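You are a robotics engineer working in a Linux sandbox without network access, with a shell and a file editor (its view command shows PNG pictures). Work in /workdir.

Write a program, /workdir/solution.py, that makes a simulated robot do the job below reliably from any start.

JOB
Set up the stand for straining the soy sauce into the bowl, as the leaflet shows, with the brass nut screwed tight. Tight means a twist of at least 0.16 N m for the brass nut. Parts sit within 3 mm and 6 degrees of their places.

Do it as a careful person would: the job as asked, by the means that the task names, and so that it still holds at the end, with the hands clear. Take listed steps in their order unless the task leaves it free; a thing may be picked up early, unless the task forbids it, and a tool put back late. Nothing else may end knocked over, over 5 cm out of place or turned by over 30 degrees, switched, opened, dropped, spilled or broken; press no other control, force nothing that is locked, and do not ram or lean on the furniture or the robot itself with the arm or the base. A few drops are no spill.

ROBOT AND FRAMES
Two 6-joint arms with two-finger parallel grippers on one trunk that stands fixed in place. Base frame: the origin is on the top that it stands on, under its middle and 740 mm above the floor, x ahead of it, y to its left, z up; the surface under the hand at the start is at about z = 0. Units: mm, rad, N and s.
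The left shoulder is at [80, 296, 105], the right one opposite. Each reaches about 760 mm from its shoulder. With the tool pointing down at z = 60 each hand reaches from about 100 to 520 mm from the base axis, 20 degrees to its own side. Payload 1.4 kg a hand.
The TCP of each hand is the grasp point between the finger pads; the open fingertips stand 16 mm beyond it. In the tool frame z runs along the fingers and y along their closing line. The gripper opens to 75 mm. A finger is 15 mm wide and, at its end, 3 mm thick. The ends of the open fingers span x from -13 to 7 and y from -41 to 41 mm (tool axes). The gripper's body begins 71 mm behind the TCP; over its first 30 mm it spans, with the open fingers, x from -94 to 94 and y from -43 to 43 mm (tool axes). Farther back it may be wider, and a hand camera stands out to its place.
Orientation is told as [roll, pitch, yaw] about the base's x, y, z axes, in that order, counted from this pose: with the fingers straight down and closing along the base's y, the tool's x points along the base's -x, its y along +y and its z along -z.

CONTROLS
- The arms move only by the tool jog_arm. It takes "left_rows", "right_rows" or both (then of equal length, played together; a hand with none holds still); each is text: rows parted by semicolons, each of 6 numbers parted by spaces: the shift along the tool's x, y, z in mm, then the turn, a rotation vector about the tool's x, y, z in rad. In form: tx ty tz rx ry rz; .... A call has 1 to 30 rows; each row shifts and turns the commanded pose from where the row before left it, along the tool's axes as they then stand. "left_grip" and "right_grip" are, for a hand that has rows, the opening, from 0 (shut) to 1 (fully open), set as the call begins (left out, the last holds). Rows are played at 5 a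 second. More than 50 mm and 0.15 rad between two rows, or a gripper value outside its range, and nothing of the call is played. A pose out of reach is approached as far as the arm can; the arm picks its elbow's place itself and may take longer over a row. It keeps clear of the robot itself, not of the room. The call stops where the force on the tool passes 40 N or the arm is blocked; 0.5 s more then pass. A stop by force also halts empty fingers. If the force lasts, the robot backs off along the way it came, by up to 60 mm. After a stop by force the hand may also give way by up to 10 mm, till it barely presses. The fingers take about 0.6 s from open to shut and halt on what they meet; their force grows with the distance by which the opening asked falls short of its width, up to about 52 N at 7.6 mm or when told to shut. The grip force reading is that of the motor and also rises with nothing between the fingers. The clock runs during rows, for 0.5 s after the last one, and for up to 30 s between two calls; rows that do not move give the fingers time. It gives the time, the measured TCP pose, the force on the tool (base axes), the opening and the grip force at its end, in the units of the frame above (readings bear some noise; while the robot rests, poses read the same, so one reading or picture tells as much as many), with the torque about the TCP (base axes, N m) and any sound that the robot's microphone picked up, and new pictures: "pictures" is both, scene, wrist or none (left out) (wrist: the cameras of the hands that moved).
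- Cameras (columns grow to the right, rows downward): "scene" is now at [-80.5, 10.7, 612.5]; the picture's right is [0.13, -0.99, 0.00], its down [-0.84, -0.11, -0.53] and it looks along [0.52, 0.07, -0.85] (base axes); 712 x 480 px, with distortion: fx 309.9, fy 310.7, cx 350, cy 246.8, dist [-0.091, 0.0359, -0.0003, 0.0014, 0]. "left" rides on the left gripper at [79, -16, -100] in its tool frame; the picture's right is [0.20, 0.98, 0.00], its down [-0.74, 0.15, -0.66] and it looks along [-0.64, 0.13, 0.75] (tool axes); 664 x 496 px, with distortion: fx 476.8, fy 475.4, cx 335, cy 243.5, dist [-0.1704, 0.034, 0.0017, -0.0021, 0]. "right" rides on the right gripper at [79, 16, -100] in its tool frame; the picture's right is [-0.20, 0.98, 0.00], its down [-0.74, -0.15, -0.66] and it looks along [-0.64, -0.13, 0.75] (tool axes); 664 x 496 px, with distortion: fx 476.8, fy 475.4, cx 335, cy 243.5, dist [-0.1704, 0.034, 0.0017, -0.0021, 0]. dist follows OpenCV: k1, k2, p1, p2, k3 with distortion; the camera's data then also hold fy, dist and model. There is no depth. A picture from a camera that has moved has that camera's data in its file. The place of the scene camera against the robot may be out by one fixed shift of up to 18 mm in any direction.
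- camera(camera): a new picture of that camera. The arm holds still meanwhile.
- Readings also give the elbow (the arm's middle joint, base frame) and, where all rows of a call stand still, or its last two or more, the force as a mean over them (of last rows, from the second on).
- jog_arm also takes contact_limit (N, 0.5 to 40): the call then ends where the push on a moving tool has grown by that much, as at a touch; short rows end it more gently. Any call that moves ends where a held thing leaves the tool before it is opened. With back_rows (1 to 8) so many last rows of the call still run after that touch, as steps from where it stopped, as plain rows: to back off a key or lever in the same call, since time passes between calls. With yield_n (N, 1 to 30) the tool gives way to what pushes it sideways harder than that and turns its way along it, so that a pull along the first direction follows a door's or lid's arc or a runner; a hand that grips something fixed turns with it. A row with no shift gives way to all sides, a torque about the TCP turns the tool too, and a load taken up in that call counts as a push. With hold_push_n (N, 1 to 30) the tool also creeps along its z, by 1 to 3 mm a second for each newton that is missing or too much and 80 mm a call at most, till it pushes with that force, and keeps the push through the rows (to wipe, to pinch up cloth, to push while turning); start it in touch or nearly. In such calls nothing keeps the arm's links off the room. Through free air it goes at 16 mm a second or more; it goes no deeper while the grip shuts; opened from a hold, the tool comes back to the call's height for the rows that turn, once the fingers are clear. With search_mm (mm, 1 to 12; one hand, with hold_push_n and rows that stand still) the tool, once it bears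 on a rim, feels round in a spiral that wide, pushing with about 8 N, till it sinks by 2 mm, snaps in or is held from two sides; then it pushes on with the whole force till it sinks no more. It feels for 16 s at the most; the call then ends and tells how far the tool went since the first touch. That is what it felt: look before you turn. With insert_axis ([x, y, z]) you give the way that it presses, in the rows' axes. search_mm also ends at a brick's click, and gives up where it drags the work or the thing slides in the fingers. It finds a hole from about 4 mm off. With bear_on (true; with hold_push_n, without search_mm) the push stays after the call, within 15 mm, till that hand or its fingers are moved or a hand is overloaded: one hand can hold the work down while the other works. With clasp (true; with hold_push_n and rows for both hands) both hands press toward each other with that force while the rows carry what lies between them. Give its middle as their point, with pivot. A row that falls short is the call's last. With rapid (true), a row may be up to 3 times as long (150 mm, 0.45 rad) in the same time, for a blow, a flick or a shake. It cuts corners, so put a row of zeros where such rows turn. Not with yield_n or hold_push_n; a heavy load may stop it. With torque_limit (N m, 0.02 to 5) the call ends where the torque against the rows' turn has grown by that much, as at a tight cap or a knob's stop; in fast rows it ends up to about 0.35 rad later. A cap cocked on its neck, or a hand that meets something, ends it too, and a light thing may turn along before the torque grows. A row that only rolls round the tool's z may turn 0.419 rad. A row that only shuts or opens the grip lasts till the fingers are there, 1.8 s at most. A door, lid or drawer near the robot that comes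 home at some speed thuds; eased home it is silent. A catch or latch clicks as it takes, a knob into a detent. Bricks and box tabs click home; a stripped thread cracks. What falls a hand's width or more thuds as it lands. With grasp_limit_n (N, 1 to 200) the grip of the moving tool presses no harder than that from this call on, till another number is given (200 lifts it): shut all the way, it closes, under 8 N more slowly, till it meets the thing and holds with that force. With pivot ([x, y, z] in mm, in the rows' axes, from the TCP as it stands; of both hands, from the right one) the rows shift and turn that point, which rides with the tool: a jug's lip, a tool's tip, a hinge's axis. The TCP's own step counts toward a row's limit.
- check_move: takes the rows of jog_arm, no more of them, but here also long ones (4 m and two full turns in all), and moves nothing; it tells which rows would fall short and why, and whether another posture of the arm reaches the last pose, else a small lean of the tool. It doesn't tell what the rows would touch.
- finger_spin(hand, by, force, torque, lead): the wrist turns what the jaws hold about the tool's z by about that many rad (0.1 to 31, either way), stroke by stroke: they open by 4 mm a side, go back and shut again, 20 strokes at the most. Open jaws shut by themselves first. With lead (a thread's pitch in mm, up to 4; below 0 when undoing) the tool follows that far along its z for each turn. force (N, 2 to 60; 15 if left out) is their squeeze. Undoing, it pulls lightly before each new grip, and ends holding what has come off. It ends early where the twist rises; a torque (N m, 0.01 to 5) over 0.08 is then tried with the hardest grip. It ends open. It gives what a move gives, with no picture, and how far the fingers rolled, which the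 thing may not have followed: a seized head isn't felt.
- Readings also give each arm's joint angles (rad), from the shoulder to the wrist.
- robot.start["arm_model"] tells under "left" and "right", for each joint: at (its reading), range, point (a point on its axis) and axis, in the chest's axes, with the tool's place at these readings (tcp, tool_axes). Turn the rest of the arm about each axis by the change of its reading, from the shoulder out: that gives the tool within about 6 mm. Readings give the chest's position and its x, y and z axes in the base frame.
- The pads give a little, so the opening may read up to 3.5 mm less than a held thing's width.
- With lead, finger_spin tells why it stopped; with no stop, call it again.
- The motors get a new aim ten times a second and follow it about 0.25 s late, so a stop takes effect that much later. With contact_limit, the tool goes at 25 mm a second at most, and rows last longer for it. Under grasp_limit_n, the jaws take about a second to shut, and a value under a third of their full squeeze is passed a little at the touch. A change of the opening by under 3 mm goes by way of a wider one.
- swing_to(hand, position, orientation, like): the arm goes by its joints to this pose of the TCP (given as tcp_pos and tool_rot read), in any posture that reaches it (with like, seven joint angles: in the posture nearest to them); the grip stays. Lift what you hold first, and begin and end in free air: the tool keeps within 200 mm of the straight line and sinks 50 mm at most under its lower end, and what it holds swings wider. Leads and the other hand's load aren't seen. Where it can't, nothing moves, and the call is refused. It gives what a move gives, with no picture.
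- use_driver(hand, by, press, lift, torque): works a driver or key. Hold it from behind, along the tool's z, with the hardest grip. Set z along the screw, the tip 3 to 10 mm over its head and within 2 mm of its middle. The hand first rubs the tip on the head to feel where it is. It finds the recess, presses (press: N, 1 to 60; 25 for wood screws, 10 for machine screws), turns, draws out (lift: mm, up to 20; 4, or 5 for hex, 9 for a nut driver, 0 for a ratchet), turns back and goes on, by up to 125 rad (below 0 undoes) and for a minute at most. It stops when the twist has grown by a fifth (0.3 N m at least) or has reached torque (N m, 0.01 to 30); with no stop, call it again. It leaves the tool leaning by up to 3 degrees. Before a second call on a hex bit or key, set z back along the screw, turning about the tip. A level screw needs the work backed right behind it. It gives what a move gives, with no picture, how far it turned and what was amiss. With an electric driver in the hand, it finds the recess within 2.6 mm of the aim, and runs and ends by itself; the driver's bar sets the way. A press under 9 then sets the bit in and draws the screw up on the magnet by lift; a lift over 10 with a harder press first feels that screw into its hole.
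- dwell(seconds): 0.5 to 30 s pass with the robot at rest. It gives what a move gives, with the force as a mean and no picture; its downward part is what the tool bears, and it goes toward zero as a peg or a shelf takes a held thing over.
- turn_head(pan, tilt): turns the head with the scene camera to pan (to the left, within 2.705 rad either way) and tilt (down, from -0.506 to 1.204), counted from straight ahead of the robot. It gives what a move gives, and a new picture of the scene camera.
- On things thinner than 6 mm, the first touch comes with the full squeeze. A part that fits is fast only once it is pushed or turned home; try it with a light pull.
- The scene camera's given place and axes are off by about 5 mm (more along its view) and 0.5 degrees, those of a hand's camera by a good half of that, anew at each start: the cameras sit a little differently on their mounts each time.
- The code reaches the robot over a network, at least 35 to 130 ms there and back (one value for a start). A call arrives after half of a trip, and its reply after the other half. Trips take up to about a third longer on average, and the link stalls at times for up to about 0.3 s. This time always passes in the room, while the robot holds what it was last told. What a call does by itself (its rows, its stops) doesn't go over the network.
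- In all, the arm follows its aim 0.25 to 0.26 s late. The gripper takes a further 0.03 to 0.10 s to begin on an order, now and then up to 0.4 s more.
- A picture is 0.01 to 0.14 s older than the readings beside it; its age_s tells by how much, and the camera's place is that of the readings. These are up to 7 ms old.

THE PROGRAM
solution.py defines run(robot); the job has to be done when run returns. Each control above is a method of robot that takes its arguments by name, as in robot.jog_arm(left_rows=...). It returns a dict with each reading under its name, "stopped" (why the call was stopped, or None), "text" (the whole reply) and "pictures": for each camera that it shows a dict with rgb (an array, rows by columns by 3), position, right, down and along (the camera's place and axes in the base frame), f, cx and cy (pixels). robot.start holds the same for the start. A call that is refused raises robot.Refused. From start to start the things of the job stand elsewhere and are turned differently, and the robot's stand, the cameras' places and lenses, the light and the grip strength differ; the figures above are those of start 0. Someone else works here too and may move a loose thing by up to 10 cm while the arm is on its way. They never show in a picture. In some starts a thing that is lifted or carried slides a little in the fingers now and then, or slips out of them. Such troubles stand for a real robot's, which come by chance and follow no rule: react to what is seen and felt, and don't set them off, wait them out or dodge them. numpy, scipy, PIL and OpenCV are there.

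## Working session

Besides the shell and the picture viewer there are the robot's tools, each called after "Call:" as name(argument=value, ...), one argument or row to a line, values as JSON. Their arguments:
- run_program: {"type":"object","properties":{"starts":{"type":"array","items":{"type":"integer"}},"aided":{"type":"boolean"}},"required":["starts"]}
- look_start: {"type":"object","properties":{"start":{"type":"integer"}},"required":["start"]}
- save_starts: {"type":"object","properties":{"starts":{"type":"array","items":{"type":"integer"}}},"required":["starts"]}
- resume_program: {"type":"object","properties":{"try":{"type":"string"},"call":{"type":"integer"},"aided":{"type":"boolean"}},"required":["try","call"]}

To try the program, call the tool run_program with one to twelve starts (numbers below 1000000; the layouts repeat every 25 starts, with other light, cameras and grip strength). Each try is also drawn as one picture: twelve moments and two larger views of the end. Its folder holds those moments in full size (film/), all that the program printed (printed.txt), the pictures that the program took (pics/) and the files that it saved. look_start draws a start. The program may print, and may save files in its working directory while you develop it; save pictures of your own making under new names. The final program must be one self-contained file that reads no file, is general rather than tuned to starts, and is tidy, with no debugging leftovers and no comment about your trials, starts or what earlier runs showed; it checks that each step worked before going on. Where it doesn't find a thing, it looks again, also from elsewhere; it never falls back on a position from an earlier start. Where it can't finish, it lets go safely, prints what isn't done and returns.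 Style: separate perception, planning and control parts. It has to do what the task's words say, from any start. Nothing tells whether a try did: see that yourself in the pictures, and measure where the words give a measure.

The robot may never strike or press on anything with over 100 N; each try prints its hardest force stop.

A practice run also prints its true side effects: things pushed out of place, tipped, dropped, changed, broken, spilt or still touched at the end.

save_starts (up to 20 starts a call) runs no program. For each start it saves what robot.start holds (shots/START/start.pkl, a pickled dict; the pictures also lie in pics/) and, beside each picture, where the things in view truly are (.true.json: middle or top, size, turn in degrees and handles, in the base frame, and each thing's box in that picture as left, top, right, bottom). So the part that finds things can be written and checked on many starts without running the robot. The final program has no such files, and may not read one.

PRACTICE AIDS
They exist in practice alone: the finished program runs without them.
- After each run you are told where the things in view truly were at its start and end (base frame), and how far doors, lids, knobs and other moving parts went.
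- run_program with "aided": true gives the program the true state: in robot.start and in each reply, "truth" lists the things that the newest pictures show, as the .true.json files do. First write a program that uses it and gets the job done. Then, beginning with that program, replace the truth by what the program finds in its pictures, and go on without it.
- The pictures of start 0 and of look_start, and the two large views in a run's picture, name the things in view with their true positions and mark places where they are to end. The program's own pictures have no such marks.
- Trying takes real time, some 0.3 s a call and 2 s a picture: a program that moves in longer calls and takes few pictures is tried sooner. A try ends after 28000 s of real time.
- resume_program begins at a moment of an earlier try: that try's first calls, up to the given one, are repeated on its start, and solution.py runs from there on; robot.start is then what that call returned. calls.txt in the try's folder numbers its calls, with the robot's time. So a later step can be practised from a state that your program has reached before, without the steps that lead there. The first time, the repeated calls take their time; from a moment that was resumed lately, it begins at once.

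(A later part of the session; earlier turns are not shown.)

```bash
cd /workdir; ls; wc -l src/*.py; cat src/00_head.py src/10_geometry.py src/20_robot.py
```

```text
build.py
dev
pics
runs
shots
solution.py
src
start0
view
    22 src/00_head.py
   263 src/10_geometry.py
   143 src/20_robot.py
   142 src/25_kit.py
   146 src/30_view.py
   147 src/32_fit.py
   160 src/34_belief.py
   158 src/36_world.py
   164 src/38_find.py
   168 src/40_room.py
   178 src/42_plans.py
   208 src/50_control.py
   143 src/60_scout.py
   215 src/62_worker.py
    12 src/70_job.py
  2269 total
"""Set up the straining stand as its leaflet shows.

Units are mm, rad, N and s; poses are 4 x 4 matrices.  The file has these parts:

  models      geometry, the shapes of the kit and the robot's own build
  perception  finds things by fitting their outlines to pictures, and learns
              from the same fits where the arms and cameras truly are
  planning    grips, regrasps, viewpoints and collision-free paths
  control     moves the soft, rubbing joints to where a plan wants them
  the job     the leaflet's steps, each checked before the next begins
"""
import heapq
import itertools
from dataclasses import dataclass, field
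from functools import cached_property, lru_cache

import cv2
import numpy as np
from scipy.linalg import block_diag
from scipy.sparse.csgraph import dijkstra
from scipy.spatial import ConvexHull
from scipy.spatial.transform import Rotation
# =============================================================================
# Models: geometry
# =============================================================================

X, Y, Z = 0, 1, 2
UP = np.array([0.0, 0.0, 1.0])
RANDOM = np.random.default_rng(0)


class Setback(Exception):
    """Something did not go as planned; the caller may look again and retry."""


def shift(x, y, z):
    """Poses that shift by the given amounts."""
    offset = np.stack(np.broadcast_arrays(x, y, z), -1)
    pose = np.tile(np.eye(4), offset.shape[:-1] + (1, 1))
    pose[..., :3, 3] = offset
    return pose


def turn(axis, angle):
    """Poses that turn about a coordinate axis."""
    i, j = (axis + 1) % 3, (axis + 2) % 3
    pose = np.tile(np.eye(4), np.shape(angle) + (1, 1))
    pose[..., i, i] = pose[..., j, j] = np.cos(angle)
    pose[..., j, i] = np.sin(angle)
    pose[..., i, j] = -np.sin(angle)
    return pose


def circle(count):
    """Evenly spaced turns about z."""
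    return turn(Z, np.arange(count) * 2 * np.pi / count)


def products(*factors):
    """Every product of one pose from each factor, as a flat array."""
    result = np.eye(4)[None]
    for factor in factors:
        result = (result[:, None] @ np.reshape(factor, (1, -1, 4, 4))).reshape(-1, 4, 4)
    return result


def inverse(pose):
    result = pose.copy()
    result[..., :3, :3] = np.swapaxes(pose[..., :3, :3], -1, -2)
    result[..., :3, 3:] = -result[..., :3, :3] @ pose[..., :3, 3:]
    return result


def apply(pose, points):
    """Points (n x 3) as carried by one pose or by each of many."""
    return points @ np.swapaxes(pose[..., :3, :3], -1, -2) + pose[..., None, :3, 3]


def from_step(step):
    """The pose for a step: a shift and a rotation vector."""
    step = np.asarray(step, float)
    pose = shift(step[..., 0], step[..., 1], step[..., 2])
    rotation = Rotation.from_rotvec(step[..., 3:].reshape(-1, 3))
    pose[..., :3, :3] = rotation.as_matrix().reshape(step.shape[:-1] + (3, 3))
    return pose


def to_step(pose):
    rotation = Rotation.from_matrix(pose[..., :3, :3].reshape(-1, 3, 3))
    return np.concatenate([pose[..., :3, 3], rotation.as_rotvec().reshape(pose.shape[:-2] + (3,))], -1)


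def adjoint(pose):
    """Carries a small step from a pose's own axes to the axes it is given in."""
    result = np.zeros((6, 6))
    result[:3, :3] = result[3:, 3:] = pose[:3, :3]
    result[:3, 3:] = np.cross(pose[:3, 3], pose[:3, :3].T).T
    return result


def norm(vectors):
    return np.linalg.norm(vectors, axis=-1)


def unit(vectors):
    return vectors / np.maximum(norm(vectors), 1e-12)[..., None]


def tilt_of(pose):
    """The angle between a pose's z and the vertical."""
    return np.arccos(np.clip(pose[..., 2, 2], -1, 1))


def spread(shift_sd, turn_sd):
    """The covariance of a step with these standard deviations."""
    return np.diag(np.r_[np.broadcast_to(shift_sd, 3), np.broadcast_to(turn_sd, 3)] ** 2.0)


def carried(pose, covariance):
    """The covariance of a step in a pose's own axes, as it reads in the axes that the pose is given in."""
    return adjoint(pose) @ covariance @ adjoint(pose).T


def segment_distance(points, start, end):
    """Distance of points from line segments (broadcast against each other)."""
    along = end - start
    share = ((points - start) * along).sum(-1) / np.maximum((along * along).sum(-1), 1e-9)
    return norm(points - start - np.clip(share, 0, 1)[..., None] * along)


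class Piece:
    """A closed triangle mesh with a colour and, if it is an obstacle, a distance function."""

    def __init__(self, vertices, faces, colour=None, distance=None):
        self.vertices, self.faces, self.colour, self.distance = vertices, faces, colour, distance

    def moved(self, pose):
        back = inverse(pose)
        return Piece(apply(pose, self.vertices), self.faces, self.colour,
                     lambda points: self.distance(apply(back, points)))


def skin(rings):
    """Vertices and faces that join a closed series of counter-clockwise rings."""
    vertices, index = np.unique(np.round(np.reshape(rings, (-1, 3)), 6) + 0.0, axis=0, return_inverse=True)
    a = index.reshape(np.shape(rings)[:2])
    b, c, d = np.roll(a, -1, 1), np.roll(a, (-1, -1), (0, 1)), np.roll(a, -1, 0)
    faces = np.stack([a, b, c, a, c, d], -1).reshape(-1, 3)
    return vertices, faces[(faces != np.roll(faces, 1, 1)).all(1)]


def lathe(profile, colour=None, sides=40):
    """A solid of revolution from a counter-clockwise (radius, height) loop; square with 4 sides."""
    profile = np.array(profile, float)
    angles = (np.arange(sides) + 0.5) * 2 * np.pi / sides
    corner = np.sqrt(2) if sides == 4 else 1.0
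    rings = [np.c_[r * corner * np.cos(angles), r * corner * np.sin(angles), np.full(sides, z)] for r, z in profile]

    low, high, cell = np.array([0, profile[:, 1].min() - 40]), profile.max(0) + 40, 0.5
    grid = np.stack(np.meshgrid(*[np.arange(a, b, cell) for a, b in zip(low, high)], indexing="ij"), -1)
    edges = [(a, b) for a, b in zip(profile, np.roll(profile, -1, 0)) if a[0] or b[0]]
    table = np.min([segment_distance(grid, a, b) for a, b in edges], 0)
    inside = np.zeros(table.shape, np.uint8)
    cv2.fillPoly(inside, [np.round((profile - low) / cell)[:, ::-1].astype(np.int32)], 1)
    table[inside > 0] *= -1

    def distance(points):
        radius = np.abs(points[:, :2]).max(1) if sides == 4 else np.hypot(points[:, 0], points[:, 1])
        place = (np.c_[radius, points[:, 2]] - low) / cell + 0.5
        within = np.clip(place, 0, np.array(table.shape) - 1)
        return table[tuple(within.astype(int).T)] + cell * norm(place - within)

    return Piece(*skin(rings), colour, distance)


def tube(outer, inner, bottom, top, colour=None, sides=40):
    return lathe([(inner, bottom), (outer, bottom), (outer, top), (inner, top)], colour, sides)


def box(low, high, colour=None):
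    middle, half = np.add(low, high) / 2, np.subtract(high, low) / 2
    corners = np.array([(1, 1), (-1, 1), (-1, -1), (1, -1)])
    rings = [middle + half * np.c_[corners * size, np.full(4, z)] for size, z in [(0, -1), (1, -1), (1, 1), (0, 1)]]

    def distance(points):
        beyond = np.abs(points - middle) - half
        return norm(np.maximum(beyond, 0)) + np.minimum(beyond.max(1), 0)

    return Piece(*skin(rings), colour, distance)


def wire(start, end, height, radius):
    """A level piece of round wire between two points of the x-y plane."""
    a, b = np.r_[start, height], np.r_[end, height]
    side = unit(np.cross(UP, b - a))
    angles = np.arange(12)[:, None] * np.pi / 6
    ring = radius * (np.cos(angles) * side + np.sin(angles) * UP)
    return Piece(*skin([a + 0 * ring, a + ring, b + ring, b + 0 * ring]), None,
                 lambda points: segment_distance(points, a, b) - radius)


class Solid:
    """A rigid shape made of pieces: its outline for the cameras, its bulk for the planner."""

    def __init__(self, *pieces):
        self.pieces = pieces
        starts = np.cumsum([0] + [len(piece.vertices) for piece in pieces])
        self.vertices = np.vstack([piece.vertices for piece in pieces])
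        self.faces = np.vstack([piece.faces + start for piece, start in zip(pieces, starts)])
        self.colours = np.concatenate([[piece.colour or ""] * len(piece.faces) for piece in pieces])
        corners = self.vertices[self.faces]
        crossed = np.cross(corners[:, 1] - corners[:, 0], corners[:, 2] - corners[:, 0])
        self.normals, self.areas = unit(crossed), norm(crossed) / 2
        ends = np.sort(np.stack([self.faces, np.roll(self.faces, -1, 1)], -1).reshape(-1, 2), 1)
        order = np.lexsort(ends.T)
        neighbours = (order // 3).reshape(-1, 2)
        flatness = (self.normals[neighbours[:, 0]] * self.normals[neighbours[:, 1]]).sum(1)
        bent = flatness < 0.99999
        self.edges, self.neighbours, self.creased = ends[order[::2]][bent], neighbours[bent], flatness[bent] < 0.8
        self.outward = self.normals[self.neighbours].sum(1) / np.maximum(1 + flatness[bent], 0.7)[:, None]
        self.low, self.high = self.vertices.min(0), self.vertices.max(0)
        self.corners = np.array(list(itertools.product(*zip(self.low, self.high))))
        self.middle = (self.low + self.high) / 2
        self.radius = norm(self.vertices - self.middle).max()

    def distance(self, points):
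        """Signed distance of points, in the solid's own axes, from its surface."""
        return np.min([piece.distance(points) for piece in self.pieces], 0)

    def scatter(self, count):
        """Points spread evenly over the surface, and the faces they lie on."""
        faces = np.searchsorted(np.cumsum(self.areas), (np.arange(count) + 0.5) * self.areas.sum() / count)
        weights = np.random.default_rng(0).dirichlet(np.ones(3), count)
        return (self.vertices[self.faces[faces]] * weights[..., None]).sum(1), faces

    @cached_property
    def patches(self):
        """Sample points of the coloured faces: places, normals, colours and the area each stands for."""
        points, faces = self.scatter(300)
        keep = self.colours[faces] != ""
        return points[keep], self.normals[faces[keep]], self.colours[faces[keep]], self.areas.sum() / 300

    @cached_property
    def cloud(self):
        """Some hundred surface points that stand for the solid when it is carried."""
        points = np.vstack([self.vertices, self.scatter(2000)[0]])
        chosen, nearest = [0], norm(points - points[0])
        while len(chosen) < 140:
            chosen.append(nearest.argmax())
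            nearest = np.minimum(nearest, norm(points - points[chosen[-1]]))
        return points[chosen]

    def facing(self, eye):
        """Which faces look toward a point given in the solid's axes."""
        return ((eye - self.vertices[self.faces[:, 0]]) * self.normals).sum(1) > 0

    def hides(self, pose, points):
        """Which points lie behind the solid; pose and points are in a camera's axes."""
        middle = apply(pose, self.middle[None])[0]
        hidden = segment_distance(middle, np.zeros(3), points) < self.radius
        if hidden.any():
            corners = apply(pose, self.vertices)[self.faces[self.facing(inverse(pose)[:3, 3])]]
            duals = np.cross(np.roll(corners, -1, 1), np.roll(corners, -2, 1))
            volumes = (duals[:, 0] * corners[:, 0]).sum(1)
            duals = (duals[abs(volumes) > 1e-3] / volumes[abs(volumes) > 1e-3, None, None]).astype(np.float32)
            rays = points[hidden].astype(np.float32)
            a, b, c = (rays @ duals[:, i].T for i in range(3))
            behind = a + b + c > 1 + 0.4 / norm(rays)[:, None]
            hidden[hidden] = ((a >= 0) & (b >= 0) & (c >= 0) & behind).any(1)
        return hidden

    def outline(self, pose, angle_step):
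        """Points along the contours that a camera would see, with the ways along and outward; in the solid's axes."""
        facing = self.facing(inverse(pose)[:3, 3])[self.neighbours]
        shown = (facing[:, 0] != facing[:, 1]) | (self.creased & facing[:, 0])
        edges = self.edges[shown]
        ends = apply(pose, self.vertices)[edges]
        middles = ends.mean(1)
        lengths = norm(np.cross(ends[:, 1] - ends[:, 0], unit(middles))) / np.maximum(norm(middles), 60) / angle_step
        total = np.cumsum(lengths)
        marks = np.arange(0.5, lengths.sum())
        index = np.searchsorted(total, marks)
        start, end = self.vertices[edges[index, 0]], self.vertices[edges[index, 1]]
        points = end - (end - start) * ((total[index] - marks) / lengths[index])[:, None]
        return points, unit(end - start), self.outward[shown][index]
# =============================================================================
# Models: the robot
# =============================================================================

SIDES = {"left": 1, "right": -1}
FULL_OPENING = 75.0
DOWN = turn(Y, np.pi)

UPPER_ARM, FOREARM, FOREARM_RISE, WRIST, SHOULDER = 264.0, 245.0, 60.0, 74.0, 20.0
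JOINT_AXES = [Z, Y, Y, Y, Z, X]
JOINT_PLACES = [np.eye(4), shift(SHOULDER, 0, 0), shift(0, 0, UPPER_ARM) @ turn(Y, -np.pi / 2),
                shift(FOREARM, 0, FOREARM_RISE), shift(WRIST, 0, 0), np.eye(4)]
WRIST_TO_TOOL = turn(Y, np.pi / 2) @ shift(44, 0, 166.3)
JOINT_LOW = np.array([-2.58, -1.535, 0.035, -1.535, -1.535, -2.059])
JOINT_HIGH = np.array([2.58, 2.059, 3.054, 1.535, 1.535, 2.059])
LINK_MASSES = np.array([0.1, 1.47, 0.98, 0.47, 0.36, 0.6])
LINK_MIDDLES = np.array([(0, 0, 0), (0, 0, 132), (122, 0, 55), (55, 0, 50), (35, 0, 0), (85, 0, -5)], float)
GRAVITY = 9.81
PARKED = np.array([0.0, -0.6, 1.45, 0.7, 0.0, 0.0])

ARM_FEET = {side: shift(60, 300 * sign, 105) for side, sign in SIDES.items()}
FOOT = Solid(box((-42, -104, 0), (42, 104, 22)), tube(45, 0, 22, 95))
CAMERA_MOUNTS = {"left": from_step([78.8, -16.4, -100.1, -0.5995, -0.4880, 1.3035]),
                 "right": from_step([78.8, 16.4, -100.1, -0.5150, -0.6324, 1.6897])}

# Cross-sections of a finger in tool axes: z, front x, back x, inner y, outer y (from the pad's plane).
FINGER = np.array([(15.8, 6.4, -2.8, 0.2, 2.4), (14.8, 6.8, -4.9, 0.1, 2.9), (0.0, 6.7, -18.5, 0.3, 5.5),
                   (-11.9, 6.9, -29.2, 1.0, 7.6), (-25.0, 7.0, -41.0, 1.75, 12.9), (-38.0, 7.2, -53.2, 2.6, 18.3),
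                   (-53.8, 6.4, -92.2, 3.2, 25.3), (-62.0, 7.7, -94.0, 3.2, 25.0)])

# Spheres that enclose the arm's links: link, centre, radius.
ARM_SPHERES = ([(0, (0, 0, -80), 45), (0, (0, 0, -40), 45), (0, (20, 0, 0), 52)]
               + [(1, (0, 0, z), 42) for z in (60, 110, 160, 210)] + [(2, (0, 0, 0), 55), (2, (20, 0, 50), 52)]
               + [(2, (x, 0, 58), 38) for x in (70, 115, 160, 205)]
               + [(3, (0, 0, 0), 48), (3, (35, 0, 40), 45), (3, (74, 0, 48), 45), (4, (0, 0, 0), 42)])
LINK_INDEX, LINK_CENTRES, LINK_RADII = (np.array(column) for column in zip(*ARM_SPHERES))
# Capsules for the robot's fixed parts: two ends and a radius.
MAST = [((0, 0, 0), (0, 0, 10), 52), ((0, 0, 0), (-60, 0, 560), 36), ((-60, 0, 590), (-60, 0, 640), 90)]


def link_poses(joints):
    """The poses of the six links in the axes of the arm's foot, for one posture or many."""
    poses = [np.eye(4)]
    for index, (axis, place) in enumerate(zip(JOINT_AXES, JOINT_PLACES)):
        poses.append(poses[-1] @ place @ turn(axis, joints[..., index]))
    return np.stack(poses[1:], -3)


def link_centres(links):
    """The centres of the spheres round an arm with these link poses."""
    return apply(links[..., LINK_INDEX, :, :], LINK_CENTRES[:, None])[..., 0, :]


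def tool_pose(joints):
    return link_poses(joints)[..., 5, :, :] @ WRIST_TO_TOOL


def tool_slopes(joints):
    """The step of the tool, in its own axes, for each joint's turn."""
    return to_step(inverse(tool_pose(joints)) @ tool_pose(joints + 1e-5 * np.eye(6))).T / 1e-5


def read_tool(reply, side):
    pose = shift(*reply[side + "_tcp_pos"])
    pose[:3, :3] = Rotation.from_euler("xyz", reply[side + "_tool_rot"]).as_matrix()
    return pose @ DOWN


def read_joints(reply, side):
    """An arm's six joint angles, each about its link's own axis, sharpened by the finer reading of the tool."""
    q, sign = reply[side + "_joint angles"], SIDES[side]
    joints = np.array([-sign * q[0], q[1], q[3], q[4], sign * (q[5] - np.pi / 2), -sign * q[6]])
    slopes = 0.0007 * tool_slopes(joints)
    error = to_step(inverse(ARM_FEET[side] @ tool_pose(joints)) @ read_tool(reply, side))
    return joints + 0.0007 * slopes.T @ np.linalg.solve(slopes @ slopes.T + spread(0.12, 0.0012), error)


def solve_joints(tool):
    """The elbow-up posture for tool poses in the axes of the arm's foot; NaN where out of reach."""
    wrist = tool @ inverse(WRIST_TO_TOOL)
    yaw = np.arctan2(wrist[..., 1, 3], wrist[..., 0, 3])
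    local = turn(Z, -yaw) @ wrist
    pitch = np.arctan2(-local[..., 2, 0], local[..., 0, 0])
    out = local[..., 0, 3] - SHOULDER - WRIST * np.cos(pitch)
    up = local[..., 2, 3] + WRIST * np.sin(pitch)
    lower = np.hypot(FOREARM, FOREARM_RISE)
    cosine = (out ** 2 + up ** 2 - UPPER_ARM ** 2 - lower ** 2) / (2 * UPPER_ARM * lower)
    bend = np.arccos(np.where(abs(cosine) < 1, cosine, np.nan))
    shoulder = np.arctan2(out, up) - np.arctan2(lower * np.sin(bend), UPPER_ARM + lower * np.cos(bend))
    elbow = bend + np.arctan2(FOREARM_RISE, FOREARM)
    return np.stack([yaw, shoulder, elbow, pitch - shoulder - elbow + np.pi / 2,
                     np.arcsin(np.clip(local[..., 1, 0], -1, 1)), np.arctan2(-local[..., 1, 2], local[..., 1, 1])], -1)


def joint_axes(links):
    return np.stack([links[..., index, :3, axis] for index, axis in enumerate(JOINT_AXES)], -2)


def joint_torques(joints, link, point, force):
    """The torques (N m) that a force at a point of a link puts on the joints."""
    links = link_poses(joints)
    levers = apply(links[..., link, :, :], np.reshape(point, (1, 3))) - links[..., :3, 3]
    return (np.cross(levers, force) * joint_axes(links)).sum(-1) * (np.arange(6) <= link) / 1000


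def weight_torques(joints):
    """The torques that the arm's own weight puts on its joints."""
    return sum(joint_torques(joints, link, middle, -GRAVITY * mass * UP)
               for link, (middle, mass) in enumerate(zip(LINK_MIDDLES, LINK_MASSES)))


def tool_torques(joints, point, force):
    """The joint torques for a force (base axes) at a point given in tool axes."""
    return joint_torques(joints, 5, apply(WRIST_TO_TOOL, np.reshape(point, (1, 3))), force)


def finger_solid(opening):
    """Both fingers as the hand's camera sees them."""
    rings = [[(back, outer, z), (front, outer, z), (front, inner, z), (back, inner, z)]
             for z, front, back, inner, outer in FINGER]
    caps = [np.tile(np.mean(rings[i], 0), (4, 1)) for i in (0, -1)]
    vertices, faces = skin(np.array([caps[0], *rings, caps[1]]) + (0, opening / 2, 0))
    return Solid(Piece(vertices, faces), Piece(vertices * (1, -1, 1), faces[:, ::-1]))


@lru_cache(maxsize=None)
def hand_spheres(side, opening):
    """Spheres (centres in tool axes, radii) that cover a hand, or either hand if side is None."""
    finger = []
    for z in (16, 12, 7, 1, -6, -14, -22, -30, -38, -46, -54, -62):
        front, back, inner, outer = (np.interp(-z, -FINGER[:, 0], FINGER[:, i]) for i in range(1, 5))
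        back -= 8 * np.exp(-((z + 42) / 12) ** 2)
        layers = np.linspace(inner, outer, 2 if z > -30 else 3) + opening / 2
        across = np.linspace(back, front, 3 + int((front - back) / 14))
        finger += [(x, y, z, np.interp(-z, (0, 60), (0, 2.5))) for x in across for y in layers
                   if y in layers[[0, -1]] or x in across[[0, -1]]]
    rack = [(x, y, -75, 13) for x in np.linspace(-88, 0, 7) for y in np.linspace(-36, 36, 5)]
    rack += [(x, y * (opening / 2 + 15), -70, 12) for x in np.linspace(-88, 0, 6) for y in (-1, 1)]
    body = [(-44, 0, -105, 38), (-44, 0, -135, 38), (-88, 10, -92, 22), (-88, -10, -92, 22)]
    for sign in [SIDES[side]] if side else SIDES.values():
        body += [(x, -x / 5 * sign, -104, 12) for x in (0, 20, 40, 60)] + [(81, -17 * sign, -101, 25)]
    spheres = np.vstack([finger, np.multiply(finger, (1, -1, 1, 1)), rack, body])
    return spheres[:, :3], spheres[:, 3]
```

```bash
cd /workdir; cat src/25_kit.py src/30_view.py
```

```text
# =============================================================================
# Models: the kit and the other things on the table
# =============================================================================

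ROUND, SQUARE, PLAIN = circle(24), circle(4), circle(1)
SOCKET_X, RING_REACH, BASE_HEIGHT, BOARD_HEIGHT = 70.0, 105.0, 20.0, 8.0
POST_HOLDER = shift(85, -85, BOARD_HEIGHT)


@dataclass(eq=False)
class Kind:
    """What is known beforehand about one kind of thing."""
    solid: Solid
    symmetry: np.ndarray          # poses that leave it looking the same
    rests: tuple = (np.eye(4),)   # ways it can lie on a flat top, the usual one first
    width: float = 0.0            # between the jaws; 0 for things that are never picked up
    pinches: np.ndarray = None    # where the jaws take it: poses with y along their closing line
    mass: float = 0.0
    balance: tuple = (0, 0, 0)    # its centre of mass
    stands: bool = True           # whether it can safely be set down the usual way
    lean: float = np.pi           # how far the fingers may lean from its axis

    @property
    def colour(self):
        """The colour by which it is sought."""
        return self.solid.colours[self.solid.colours != ""][-1]

    def centre(self, pose):
        return apply(pose, np.array([self.balance], float))[..., 0, :]

    @cached_property
    def resting_poses(self):
        """The ways it can lie with its centre over the origin, in steps of heading; the usual way first."""
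        groups = []
        for rest in self.rests:
            x, y, _ = self.centre(rest)
            lying = shift(-x, -y, -apply(rest, self.solid.vertices)[:, 2].min()) @ rest
            repeats = np.sum(self.symmetry[:, 2, 2] > 0.99) if abs(rest[2, 2]) > 0.9999 else 1
            headings = circle(24)[:24 // repeats] if self.width else turn(Z, np.linspace(-0.3, 0.3, 9))
            groups.append(headings @ lying)
        return groups


def leaned(*degrees):
    return [turn(Y, np.radians(angle)) for angle in degrees]


def across(heights, directions=PLAIN):
    """Pinches straight across a part's axis."""
    return products(shift(0, 0, heights), directions)


def cup_handle():
    half = np.array([(28, 1.5), (44, 1.5), (58, 9.3), (77, 9.3), (84.5, 1.5)])
    loop = np.vstack([half, half[::-1] * (1, -1)])
    return [wire(a, b, 42, 1.1) for a, b in zip(loop, loop[1:])]


BASE = Kind(Solid(
    box((-105, -75, 0), (105, 75, BASE_HEIGHT), "slate"),
    lathe([(8.3, 20), (16, 20), (16, 59), (10.1, 59), (8.3, 57.2)], sides=4).moved(shift(SOCKET_X, 0, 0)),
    tube(39.2, 35.6, 20, 23.1).moved(shift(SOCKET_X - RING_REACH, 0, 0))), PLAIN)
GREEN_BOARD = Kind(Solid(
    box((-130, -130, 0), (130, 130, BOARD_HEIGHT), "pale green"),
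    tube(14, 8.3, 0, 26, sides=4).moved(POST_HOLDER)), PLAIN)
BLUE_BOARD = Kind(Solid(
    box((-130, -130, 0), (130, 130, BOARD_HEIGHT), "blue"),
    tube(12, 6.5, BOARD_HEIGHT, 32).moved(shift(75, 70, 0))), PLAIN)
LEAFLET = Kind(Solid(box((0, -210, 0), (3, 210, 297), "white").moved(shift(-97, 0, 6) @ turn(Y, 0.52))), PLAIN)
TUB = Kind(Solid(
    box((-120, -95, 0), (120, 95, 70)),
    lathe([(0, 70), (60, 70), (45, 115), (0, 130)], "teal", 12)), circle(2))

BOWL = Kind(
    Solid(lathe([(0, 0), (32.9, 0), (39.3, 7), (42.8, 14), (45.6, 24), (48.2, 41.7), (44.9, 41.7), (42.8, 24),
                 (39.5, 14.5), (34.3, 8), (26, 5.2), (0, 5.2)], "white"),
          lathe([(46.3, 35.5), (47.4, 35.5), (47.85, 38.55), (46.7, 38.55)])),
    ROUND, leaned(0, 180), 4.0, products(shift(0, 45.2, (27, 31)), turn(X, -0.15), circle(2)),
    0.10, (0, 0, 16), lean=0.55)
POST = Kind(
    Solid(lathe([(0, 0), (8, 0), (8, 40), (11, 40), (11, 86), (7, 86), (7, 189), (4, 192), (0, 192)], "steel", 4),
          lathe([(0, 192), (3.8, 192), (3.8, 209), (3, 210), (0, 210)], sides=16)),
    SQUARE, leaned(0, 87.5), 14.0, across(range(105, 176, 14)), 0.12, (0, 0, 85), stands=False)
RING_ARM = Kind(
    Solid(tube(13, 7.3, 0, 44, "black", 4),
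          tube(33.2, 25.3, 0, 5, "black").moved(shift(-RING_REACH, 0, 0)),
          box((-74, -8.9, 0), (-12, 8.9, 4.99), "black")),
    PLAIN, [np.eye(4), turn(Y, np.radians(163))] + [turn(Y, 0.19) @ turn(X, side * np.pi / 2) for side in (1, -1)],
    26.0, across((22, 28, 34), SQUARE), 0.07, (-38, 0, 13))
FUNNEL = Kind(
    Solid(lathe([(3, 0), (5.9, 0), (5.9, 27.3), (24.4, 51.4), (24.4, 59.2), (29, 59.2), (29, 77.4), (26.7, 77.4),
                 (26.7, 62.3), (23.6, 62.3), (23.2, 52), (3, 28)], "steel")),
    ROUND, leaned(0, 69, 180), 58.0, across((68, 71)), 0.05, (0, 0, 55), stands=False)
DISC = Kind(
    Solid(tube(25.2, 21.4, 0, 3.2, "steel"),
          lathe([(0, 1), (21.4, 1), (21.4, 1.5), (3, 1.5), (3, 18), (0, 18)], "steel"),
          lathe([(0, 17.8), (6.8, 17.8), (6.8, 30.3), (0, 30.3)], "red", 20)),
    ROUND, leaned(0, 124), 13.6, across((21, 24)), 0.02, (0, 0, 7))
SPACER = Kind(
    Solid(tube(12, 7.4, 0, 20, "red", 4)),
    products(SQUARE, [np.eye(4), shift(0, 0, 20) @ turn(Y, np.pi)]), leaned(0, 90),
    24.0, across((7, 10, 13)), 0.01, (0, 0, 10))
NUT = Kind(
    Solid(lathe([(4.3, 0), (7.2, 0), (7.2, 4.9), (14.3, 4.9), (14.3, 17), (4.3, 17)], "yellow", 32)),
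    ROUND, leaned(0, 35, 90, 180), 28.6, across((9, 11, 13)), 0.06, (0, 0, 10))
CUP = Kind(
    Solid(lathe([(0, 0), (24.3, 0), (24.3, 26.1), (29.1, 26.1), (29.1, 44.3), (26.8, 44.3), (26.8, 29),
                 (23.6, 29), (23.0, 2.5), (0, 2.5)], "steel"), *cup_handle()),
    PLAIN, leaned(0, 180) + [turn(X, side * 1.39) for side in (1, -1)], 58.2, across((35, 38), ROUND),
    0.05, (4, 0, 24))
BASKET = Kind(
    Solid(lathe([(0, 0), (24.9, 0), (24.9, 33.6), (22.4, 33.6), (22.4, 2.5), (0, 2.5)], "green")),
    ROUND, leaned(0, 90, 180), 49.8, across((18, 25, 28)), 0.02, (0, 0, 14))

FURNITURE = {"base": BASE, "green board": GREEN_BOARD, "blue board": BLUE_BOARD, "leaflet": LEAFLET, "tub": TUB}
FLAT_SOLIDS = (GREEN_BOARD.solid, BLUE_BOARD.solid, BASE.solid)


@dataclass
class Step:
    """One step of the leaflet: a part goes straight down onto its seat."""
    part: str
    kind: Kind
    host: str            # the thing that carries it
    seat: np.ndarray     # its pose in the host's axes
    travel: float        # from first touch to the seat
    play: tuple          # how far it may sit off its seat: sideways, in tilt and in heading
    mouth: float = 0.0   # the height, in the part's axes, of the edge that touches first


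STEPS = [
    Step("bowl", BOWL, "base", shift(SOCKET_X - RING_REACH, 0, BASE_HEIGHT), 4, (2.2, 0.005, 0.1)),
    Step("post", POST, "base", shift(SOCKET_X, 0, BASE_HEIGHT), 39, (0.3, 0.012, 0.03)),
    Step("lower arm", RING_ARM, "post", shift(0, 0, 86), 124, (0.3, 0.012, 0.04)),
    Step("funnel", FUNNEL, "lower arm", shift(-RING_REACH, 0, 5 - 59.2), 59, (0.9, 0.01, 0.1), 51),
    Step("gauze disc", DISC, "funnel", shift(0, 0, 62.3), 15, (1.5, 0.01, 0.1)),
    Step("spacer", SPACER, "post", shift(0, 0, 130), 80, (0.4, 0.01, 0.05)),
    Step("upper arm", RING_ARM, "post", shift(0, 0, 150), 60, (0.3, 0.012, 0.04)),
    Step("nut", NUT, "post", shift(0, 0, 194), 16, (0.4, 0.02, 0.1)),
    Step("cup", CUP, "upper arm", shift(-RING_REACH, 0, 5 - 26.1) @ turn(Z, -np.pi / 2), 26, (1.0, 0.01, 0.05)),
    Step("basket", BASKET, "cup", shift(0, 0, 29), 15, (1.9, 0.01, 0.1)),
]
# =============================================================================
# Perception: pictures
# =============================================================================

def ramp(values, zero, one):
    return np.clip((values - zero) / (one - zero), 0, 1)


class View:
    """One picture with its lens: projection, edges and colours."""

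    def __init__(self, picture):
        self.picture, self.rgb = picture, picture["rgb"]
        self.size = np.array(self.rgb.shape[1::-1])
        self.focal = np.array([picture["f"], picture["fy"]])
        self.centre = np.array([picture["cx"], picture["cy"]])
        self.distortion = np.array(picture["dist"], float)
        self.told_pose = shift(*picture["position"])
        self.told_pose[:3, :3] = Rotation.from_matrix(
            np.array([picture["right"], picture["down"], picture["along"]]).T).as_matrix()
        self.smooth = 16 * np.sqrt(cv2.GaussianBlur(self.rgb.astype(np.float32), (0, 0), 0.7) + 8)
        self.covered = np.zeros(self.rgb.shape[:2], bool)
        self.white = np.ones(3, np.float32)
        self.colour_maps = {}

    def project(self, points):
        flat = points[..., :2] / np.maximum(points[..., 2:], 1e-3)
        square = np.minimum((flat * flat).sum(-1, keepdims=True), 2.2)
        k1, k2, p1, p2, k3 = self.distortion
        bent = (flat * (1 + square * (k1 + square * (k2 + square * k3)))
                + 2 * flat[..., :1] * flat[..., 1:] * [p1, p2] + (square + 2 * flat * flat) * [p2, p1])
        return bent * self.focal + self.centre

    def rays(self, pixels):
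        matrix = np.array([[self.focal[0], 0, self.centre[0]], [0, self.focal[1], self.centre[1]], [0, 0, 1]])
        flat = cv2.undistortPointsIter(np.array(pixels, float).reshape(-1, 1, 2), matrix, self.distortion,
                                       None, None, (cv2.TERM_CRITERIA_COUNT, 20, 0))[:, 0]
        return np.c_[flat, np.ones(len(flat))]

    def lookup(self, image, pixels):
        index = np.clip(np.round(pixels), 0, self.size - 1).astype(int)
        return image[index[..., 1], index[..., 0]]

    def shows(self, points, border=4):
        """Which points (camera axes) fall on the uncovered picture."""
        pixels = self.project(points)
        return ((norm(points[:, :2]) < 1.48 * points[:, 2]) & (points[:, 2] > 20) & (pixels > border).all(1)
                & (pixels < self.size - 1 - border).all(1) & ~self.lookup(self.covered, pixels))

    def silhouette(self, solid, pose, grow=0):
        """The pixels that a solid covers, widened by some pixels."""
        mask = np.zeros(self.covered.shape, np.uint8)
        corners = apply(pose, solid.vertices)[solid.faces[solid.facing(inverse(pose)[:3, 3])]]
        corners = corners[(corners[..., 2] > 10).all(1)]
        rims = corners[:, :, None] + (np.roll(corners, -1, 1) - corners)[:, :, None] * np.arange(3)[:, None] / 3
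        for polygon in np.clip(self.project(rims.reshape(-1, 9, 3)), -4000, 4000):
            cv2.fillPoly(mask, [np.round(polygon).astype(np.int32)], 1)
        return cv2.dilate(mask, cv2.getStructuringElement(cv2.MORPH_ELLIPSE, (2 * grow + 1,) * 2)) > 0

    def contour(self, pose, points, directions):
        """Pixels and normals of contour points, and how a step of the pose moves each pixel."""
        seen = apply(pose, points)
        pixels = self.project(seen)
        gradients = (self.project(seen[:, None] + 0.01 * pose[:3, :3].T) - pixels[:, None]) / 0.01
        tangents = unit((gradients * directions[..., None]).sum(1))
        gradients = np.swapaxes(gradients, 1, 2)
        motion = np.concatenate([gradients, np.cross(points[:, None], gradients)], 2)
        return pixels, np.c_[tangents[:, 1], -tangents[:, 0]], motion

    def edges(self, pixels, normals, reach):
        """The four clearest edges across each normal: their offsets, and strengths from 0 to 1."""
        offsets = np.arange(-reach - 1, reach + 1.25, 0.5)
        centres = pixels[:, None] + offsets[:, None] * normals[:, None]
        tangents = np.c_[-normals[:, 1], normals[:, 0]]
        grid = centres[:, None] + np.array([-1.5, 0, 1.5])[:, None, None] * tangents[:, None, None]
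        lines = cv2.remap(self.smooth, grid.reshape(-1, len(offsets), 2).astype(np.float32), None, cv2.INTER_CUBIC,
                          borderMode=cv2.BORDER_REPLICATE).reshape(len(pixels), 3, -1, 3)
        mean = lines.mean(1)
        rise = norm(mean[:, 2:] - mean[:, :-2])
        before, here, after = rise[:, :-2], rise[:, 1:-1], rise[:, 2:]
        peak = (here >= before) & (here > after) & ~self.lookup(self.covered, centres[:, 2:-2])
        places = offsets[2:-2] + 0.25 * peak * (before - after) / np.minimum(before - 2 * here + after, -1e-6)
        clarity = peak * np.maximum(here - norm(lines[:, 2, 2:-2] - lines[:, 0, 2:-2]) * 2 / 3 - 0.8, 0)
        best = np.argsort(-clarity, 1)[:, :4]
        return np.take_along_axis(places, best, 1), np.take_along_axis(clarity / (clarity + 4), best, 1)

    @cached_property
    def edge_maps(self):
        """For eight directions, how well each pixel suits an edge with that normal."""
        dx, dy = (cv2.Sobel(self.smooth, cv2.CV_32F, i, 1 - i) / 8 for i in (1, 0))
        xx, xy, yy = (dx * dx).sum(2), (dx * dy).sum(2), (dy * dy).sum(2)
        clarity = np.maximum(np.sqrt(xx + yy) - 0.8, 0) * ~self.covered
        angle = np.arctan2(2 * xy, xx - yy) / 2
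        maps = []
        for index in range(8):
            suited = (clarity / (clarity + 4) * np.cos(angle - index * np.pi / 8) ** 16).astype(np.float32)
            suited = cv2.GaussianBlur(cv2.dilate(suited, np.ones((3, 3))), (0, 0), 1.5)
            maps.append(suited - cv2.GaussianBlur(suited, (0, 0), 10))
        return np.stack(maps, -1)

    def shrunk(self, factor):
        """The same view with fewer pixels."""
        size = tuple(np.round(self.size * factor).astype(int).tolist())
        scale = size / self.size
        (cx, cy), (f, fy) = (self.centre + 0.5) * scale - 0.5, self.focal * scale
        small = View(dict(self.picture, rgb=cv2.resize(self.rgb, size, interpolation=cv2.INTER_AREA),
                          f=f, fy=fy, cx=cx, cy=cy))
        small.covered = cv2.resize(self.covered.astype(np.uint8), size, interpolation=cv2.INTER_NEAREST) > 0
        small.white = self.white
        return small

    def daylight(self):
        """The camera's colour cast, taken from the bright things in this picture."""
        pixels = self.rgb[::4, ::4].reshape(-1, 3).astype(np.float32)
        pixels = pixels[pixels.max(1) < 250]
        bright = pixels[pixels.min(1) >= np.percentile(pixels.min(1), 70)]
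        return np.median(bright / bright.mean(1, keepdims=True), 0)

    @cached_property
    def tints(self):
        """The channels divided by their mean, their range, and the brightness relative to the picture's."""
        balanced = cv2.GaussianBlur(self.rgb.astype(np.float32), (0, 0), 0.6) / self.white
        level = balanced.mean(2)
        shares = np.moveaxis(balanced / (level + 6)[..., None], 2, 0)
        return *shares, np.ptp(shares, axis=0), level / np.percentile(level[~self.covered], 60)

    def colour(self, name):
        """How well each pixel suits a named colour, from 0 to 1."""
        if name not in self.colour_maps:
            self.colour_maps[name] = (COLOURS[name](*self.tints) * ~self.covered).astype(np.float32)
        return self.colour_maps[name]


COLOURS = {
    "red": lambda r, g, b, vivid, light: ramp(r - g, 0.5, 0.85) * ramp(g - b, 0.5, 0.35),
    "yellow": lambda r, g, b, vivid, light: ramp(g - b, 0.42, 0.62) * ramp(r - g, -0.1, 0.1),
    "green": lambda r, g, b, vivid, light: ramp(g - np.maximum(r, b), 0.3, 0.5),
    "pale green": lambda r, g, b, vivid, light: ramp(g - r, 0.14, 0.22) * ramp(g - b, 0.08, 0.16),
    "blue": lambda r, g, b, vivid, light: ramp(b - r, 0.22, 0.35) * ramp(b - g, 0.1, 0.18),
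    "teal": lambda r, g, b, vivid, light: ramp(g - r, 0.3, 0.42) * ramp(abs(g - b), 0.16, 0.1),
    "wood": lambda r, g, b, vivid, light: ramp(r - g, 0.1, 0.17) * ramp(g - b, 0.1, 0.17) * ramp(light, 0.4, 0.55),
    "white": lambda r, g, b, vivid, light: ramp(vivid, 0.22, 0.12) * ramp(light, 0.9, 1.15),
    "black": lambda r, g, b, vivid, light: ramp(vivid, 0.5, 0.3) * ramp(light, 0.45, 0.3),
    "slate": lambda r, g, b, vivid, light: ramp(vivid, 0.2, 0.1) * ramp(light, 0.9, 0.72),
    "steel": lambda r, g, b, vivid, light: ramp(vivid, 0.28, 0.16) * ramp(light, 0.15, 0.27) * ramp(light, 1.3, 1.0),
}
```

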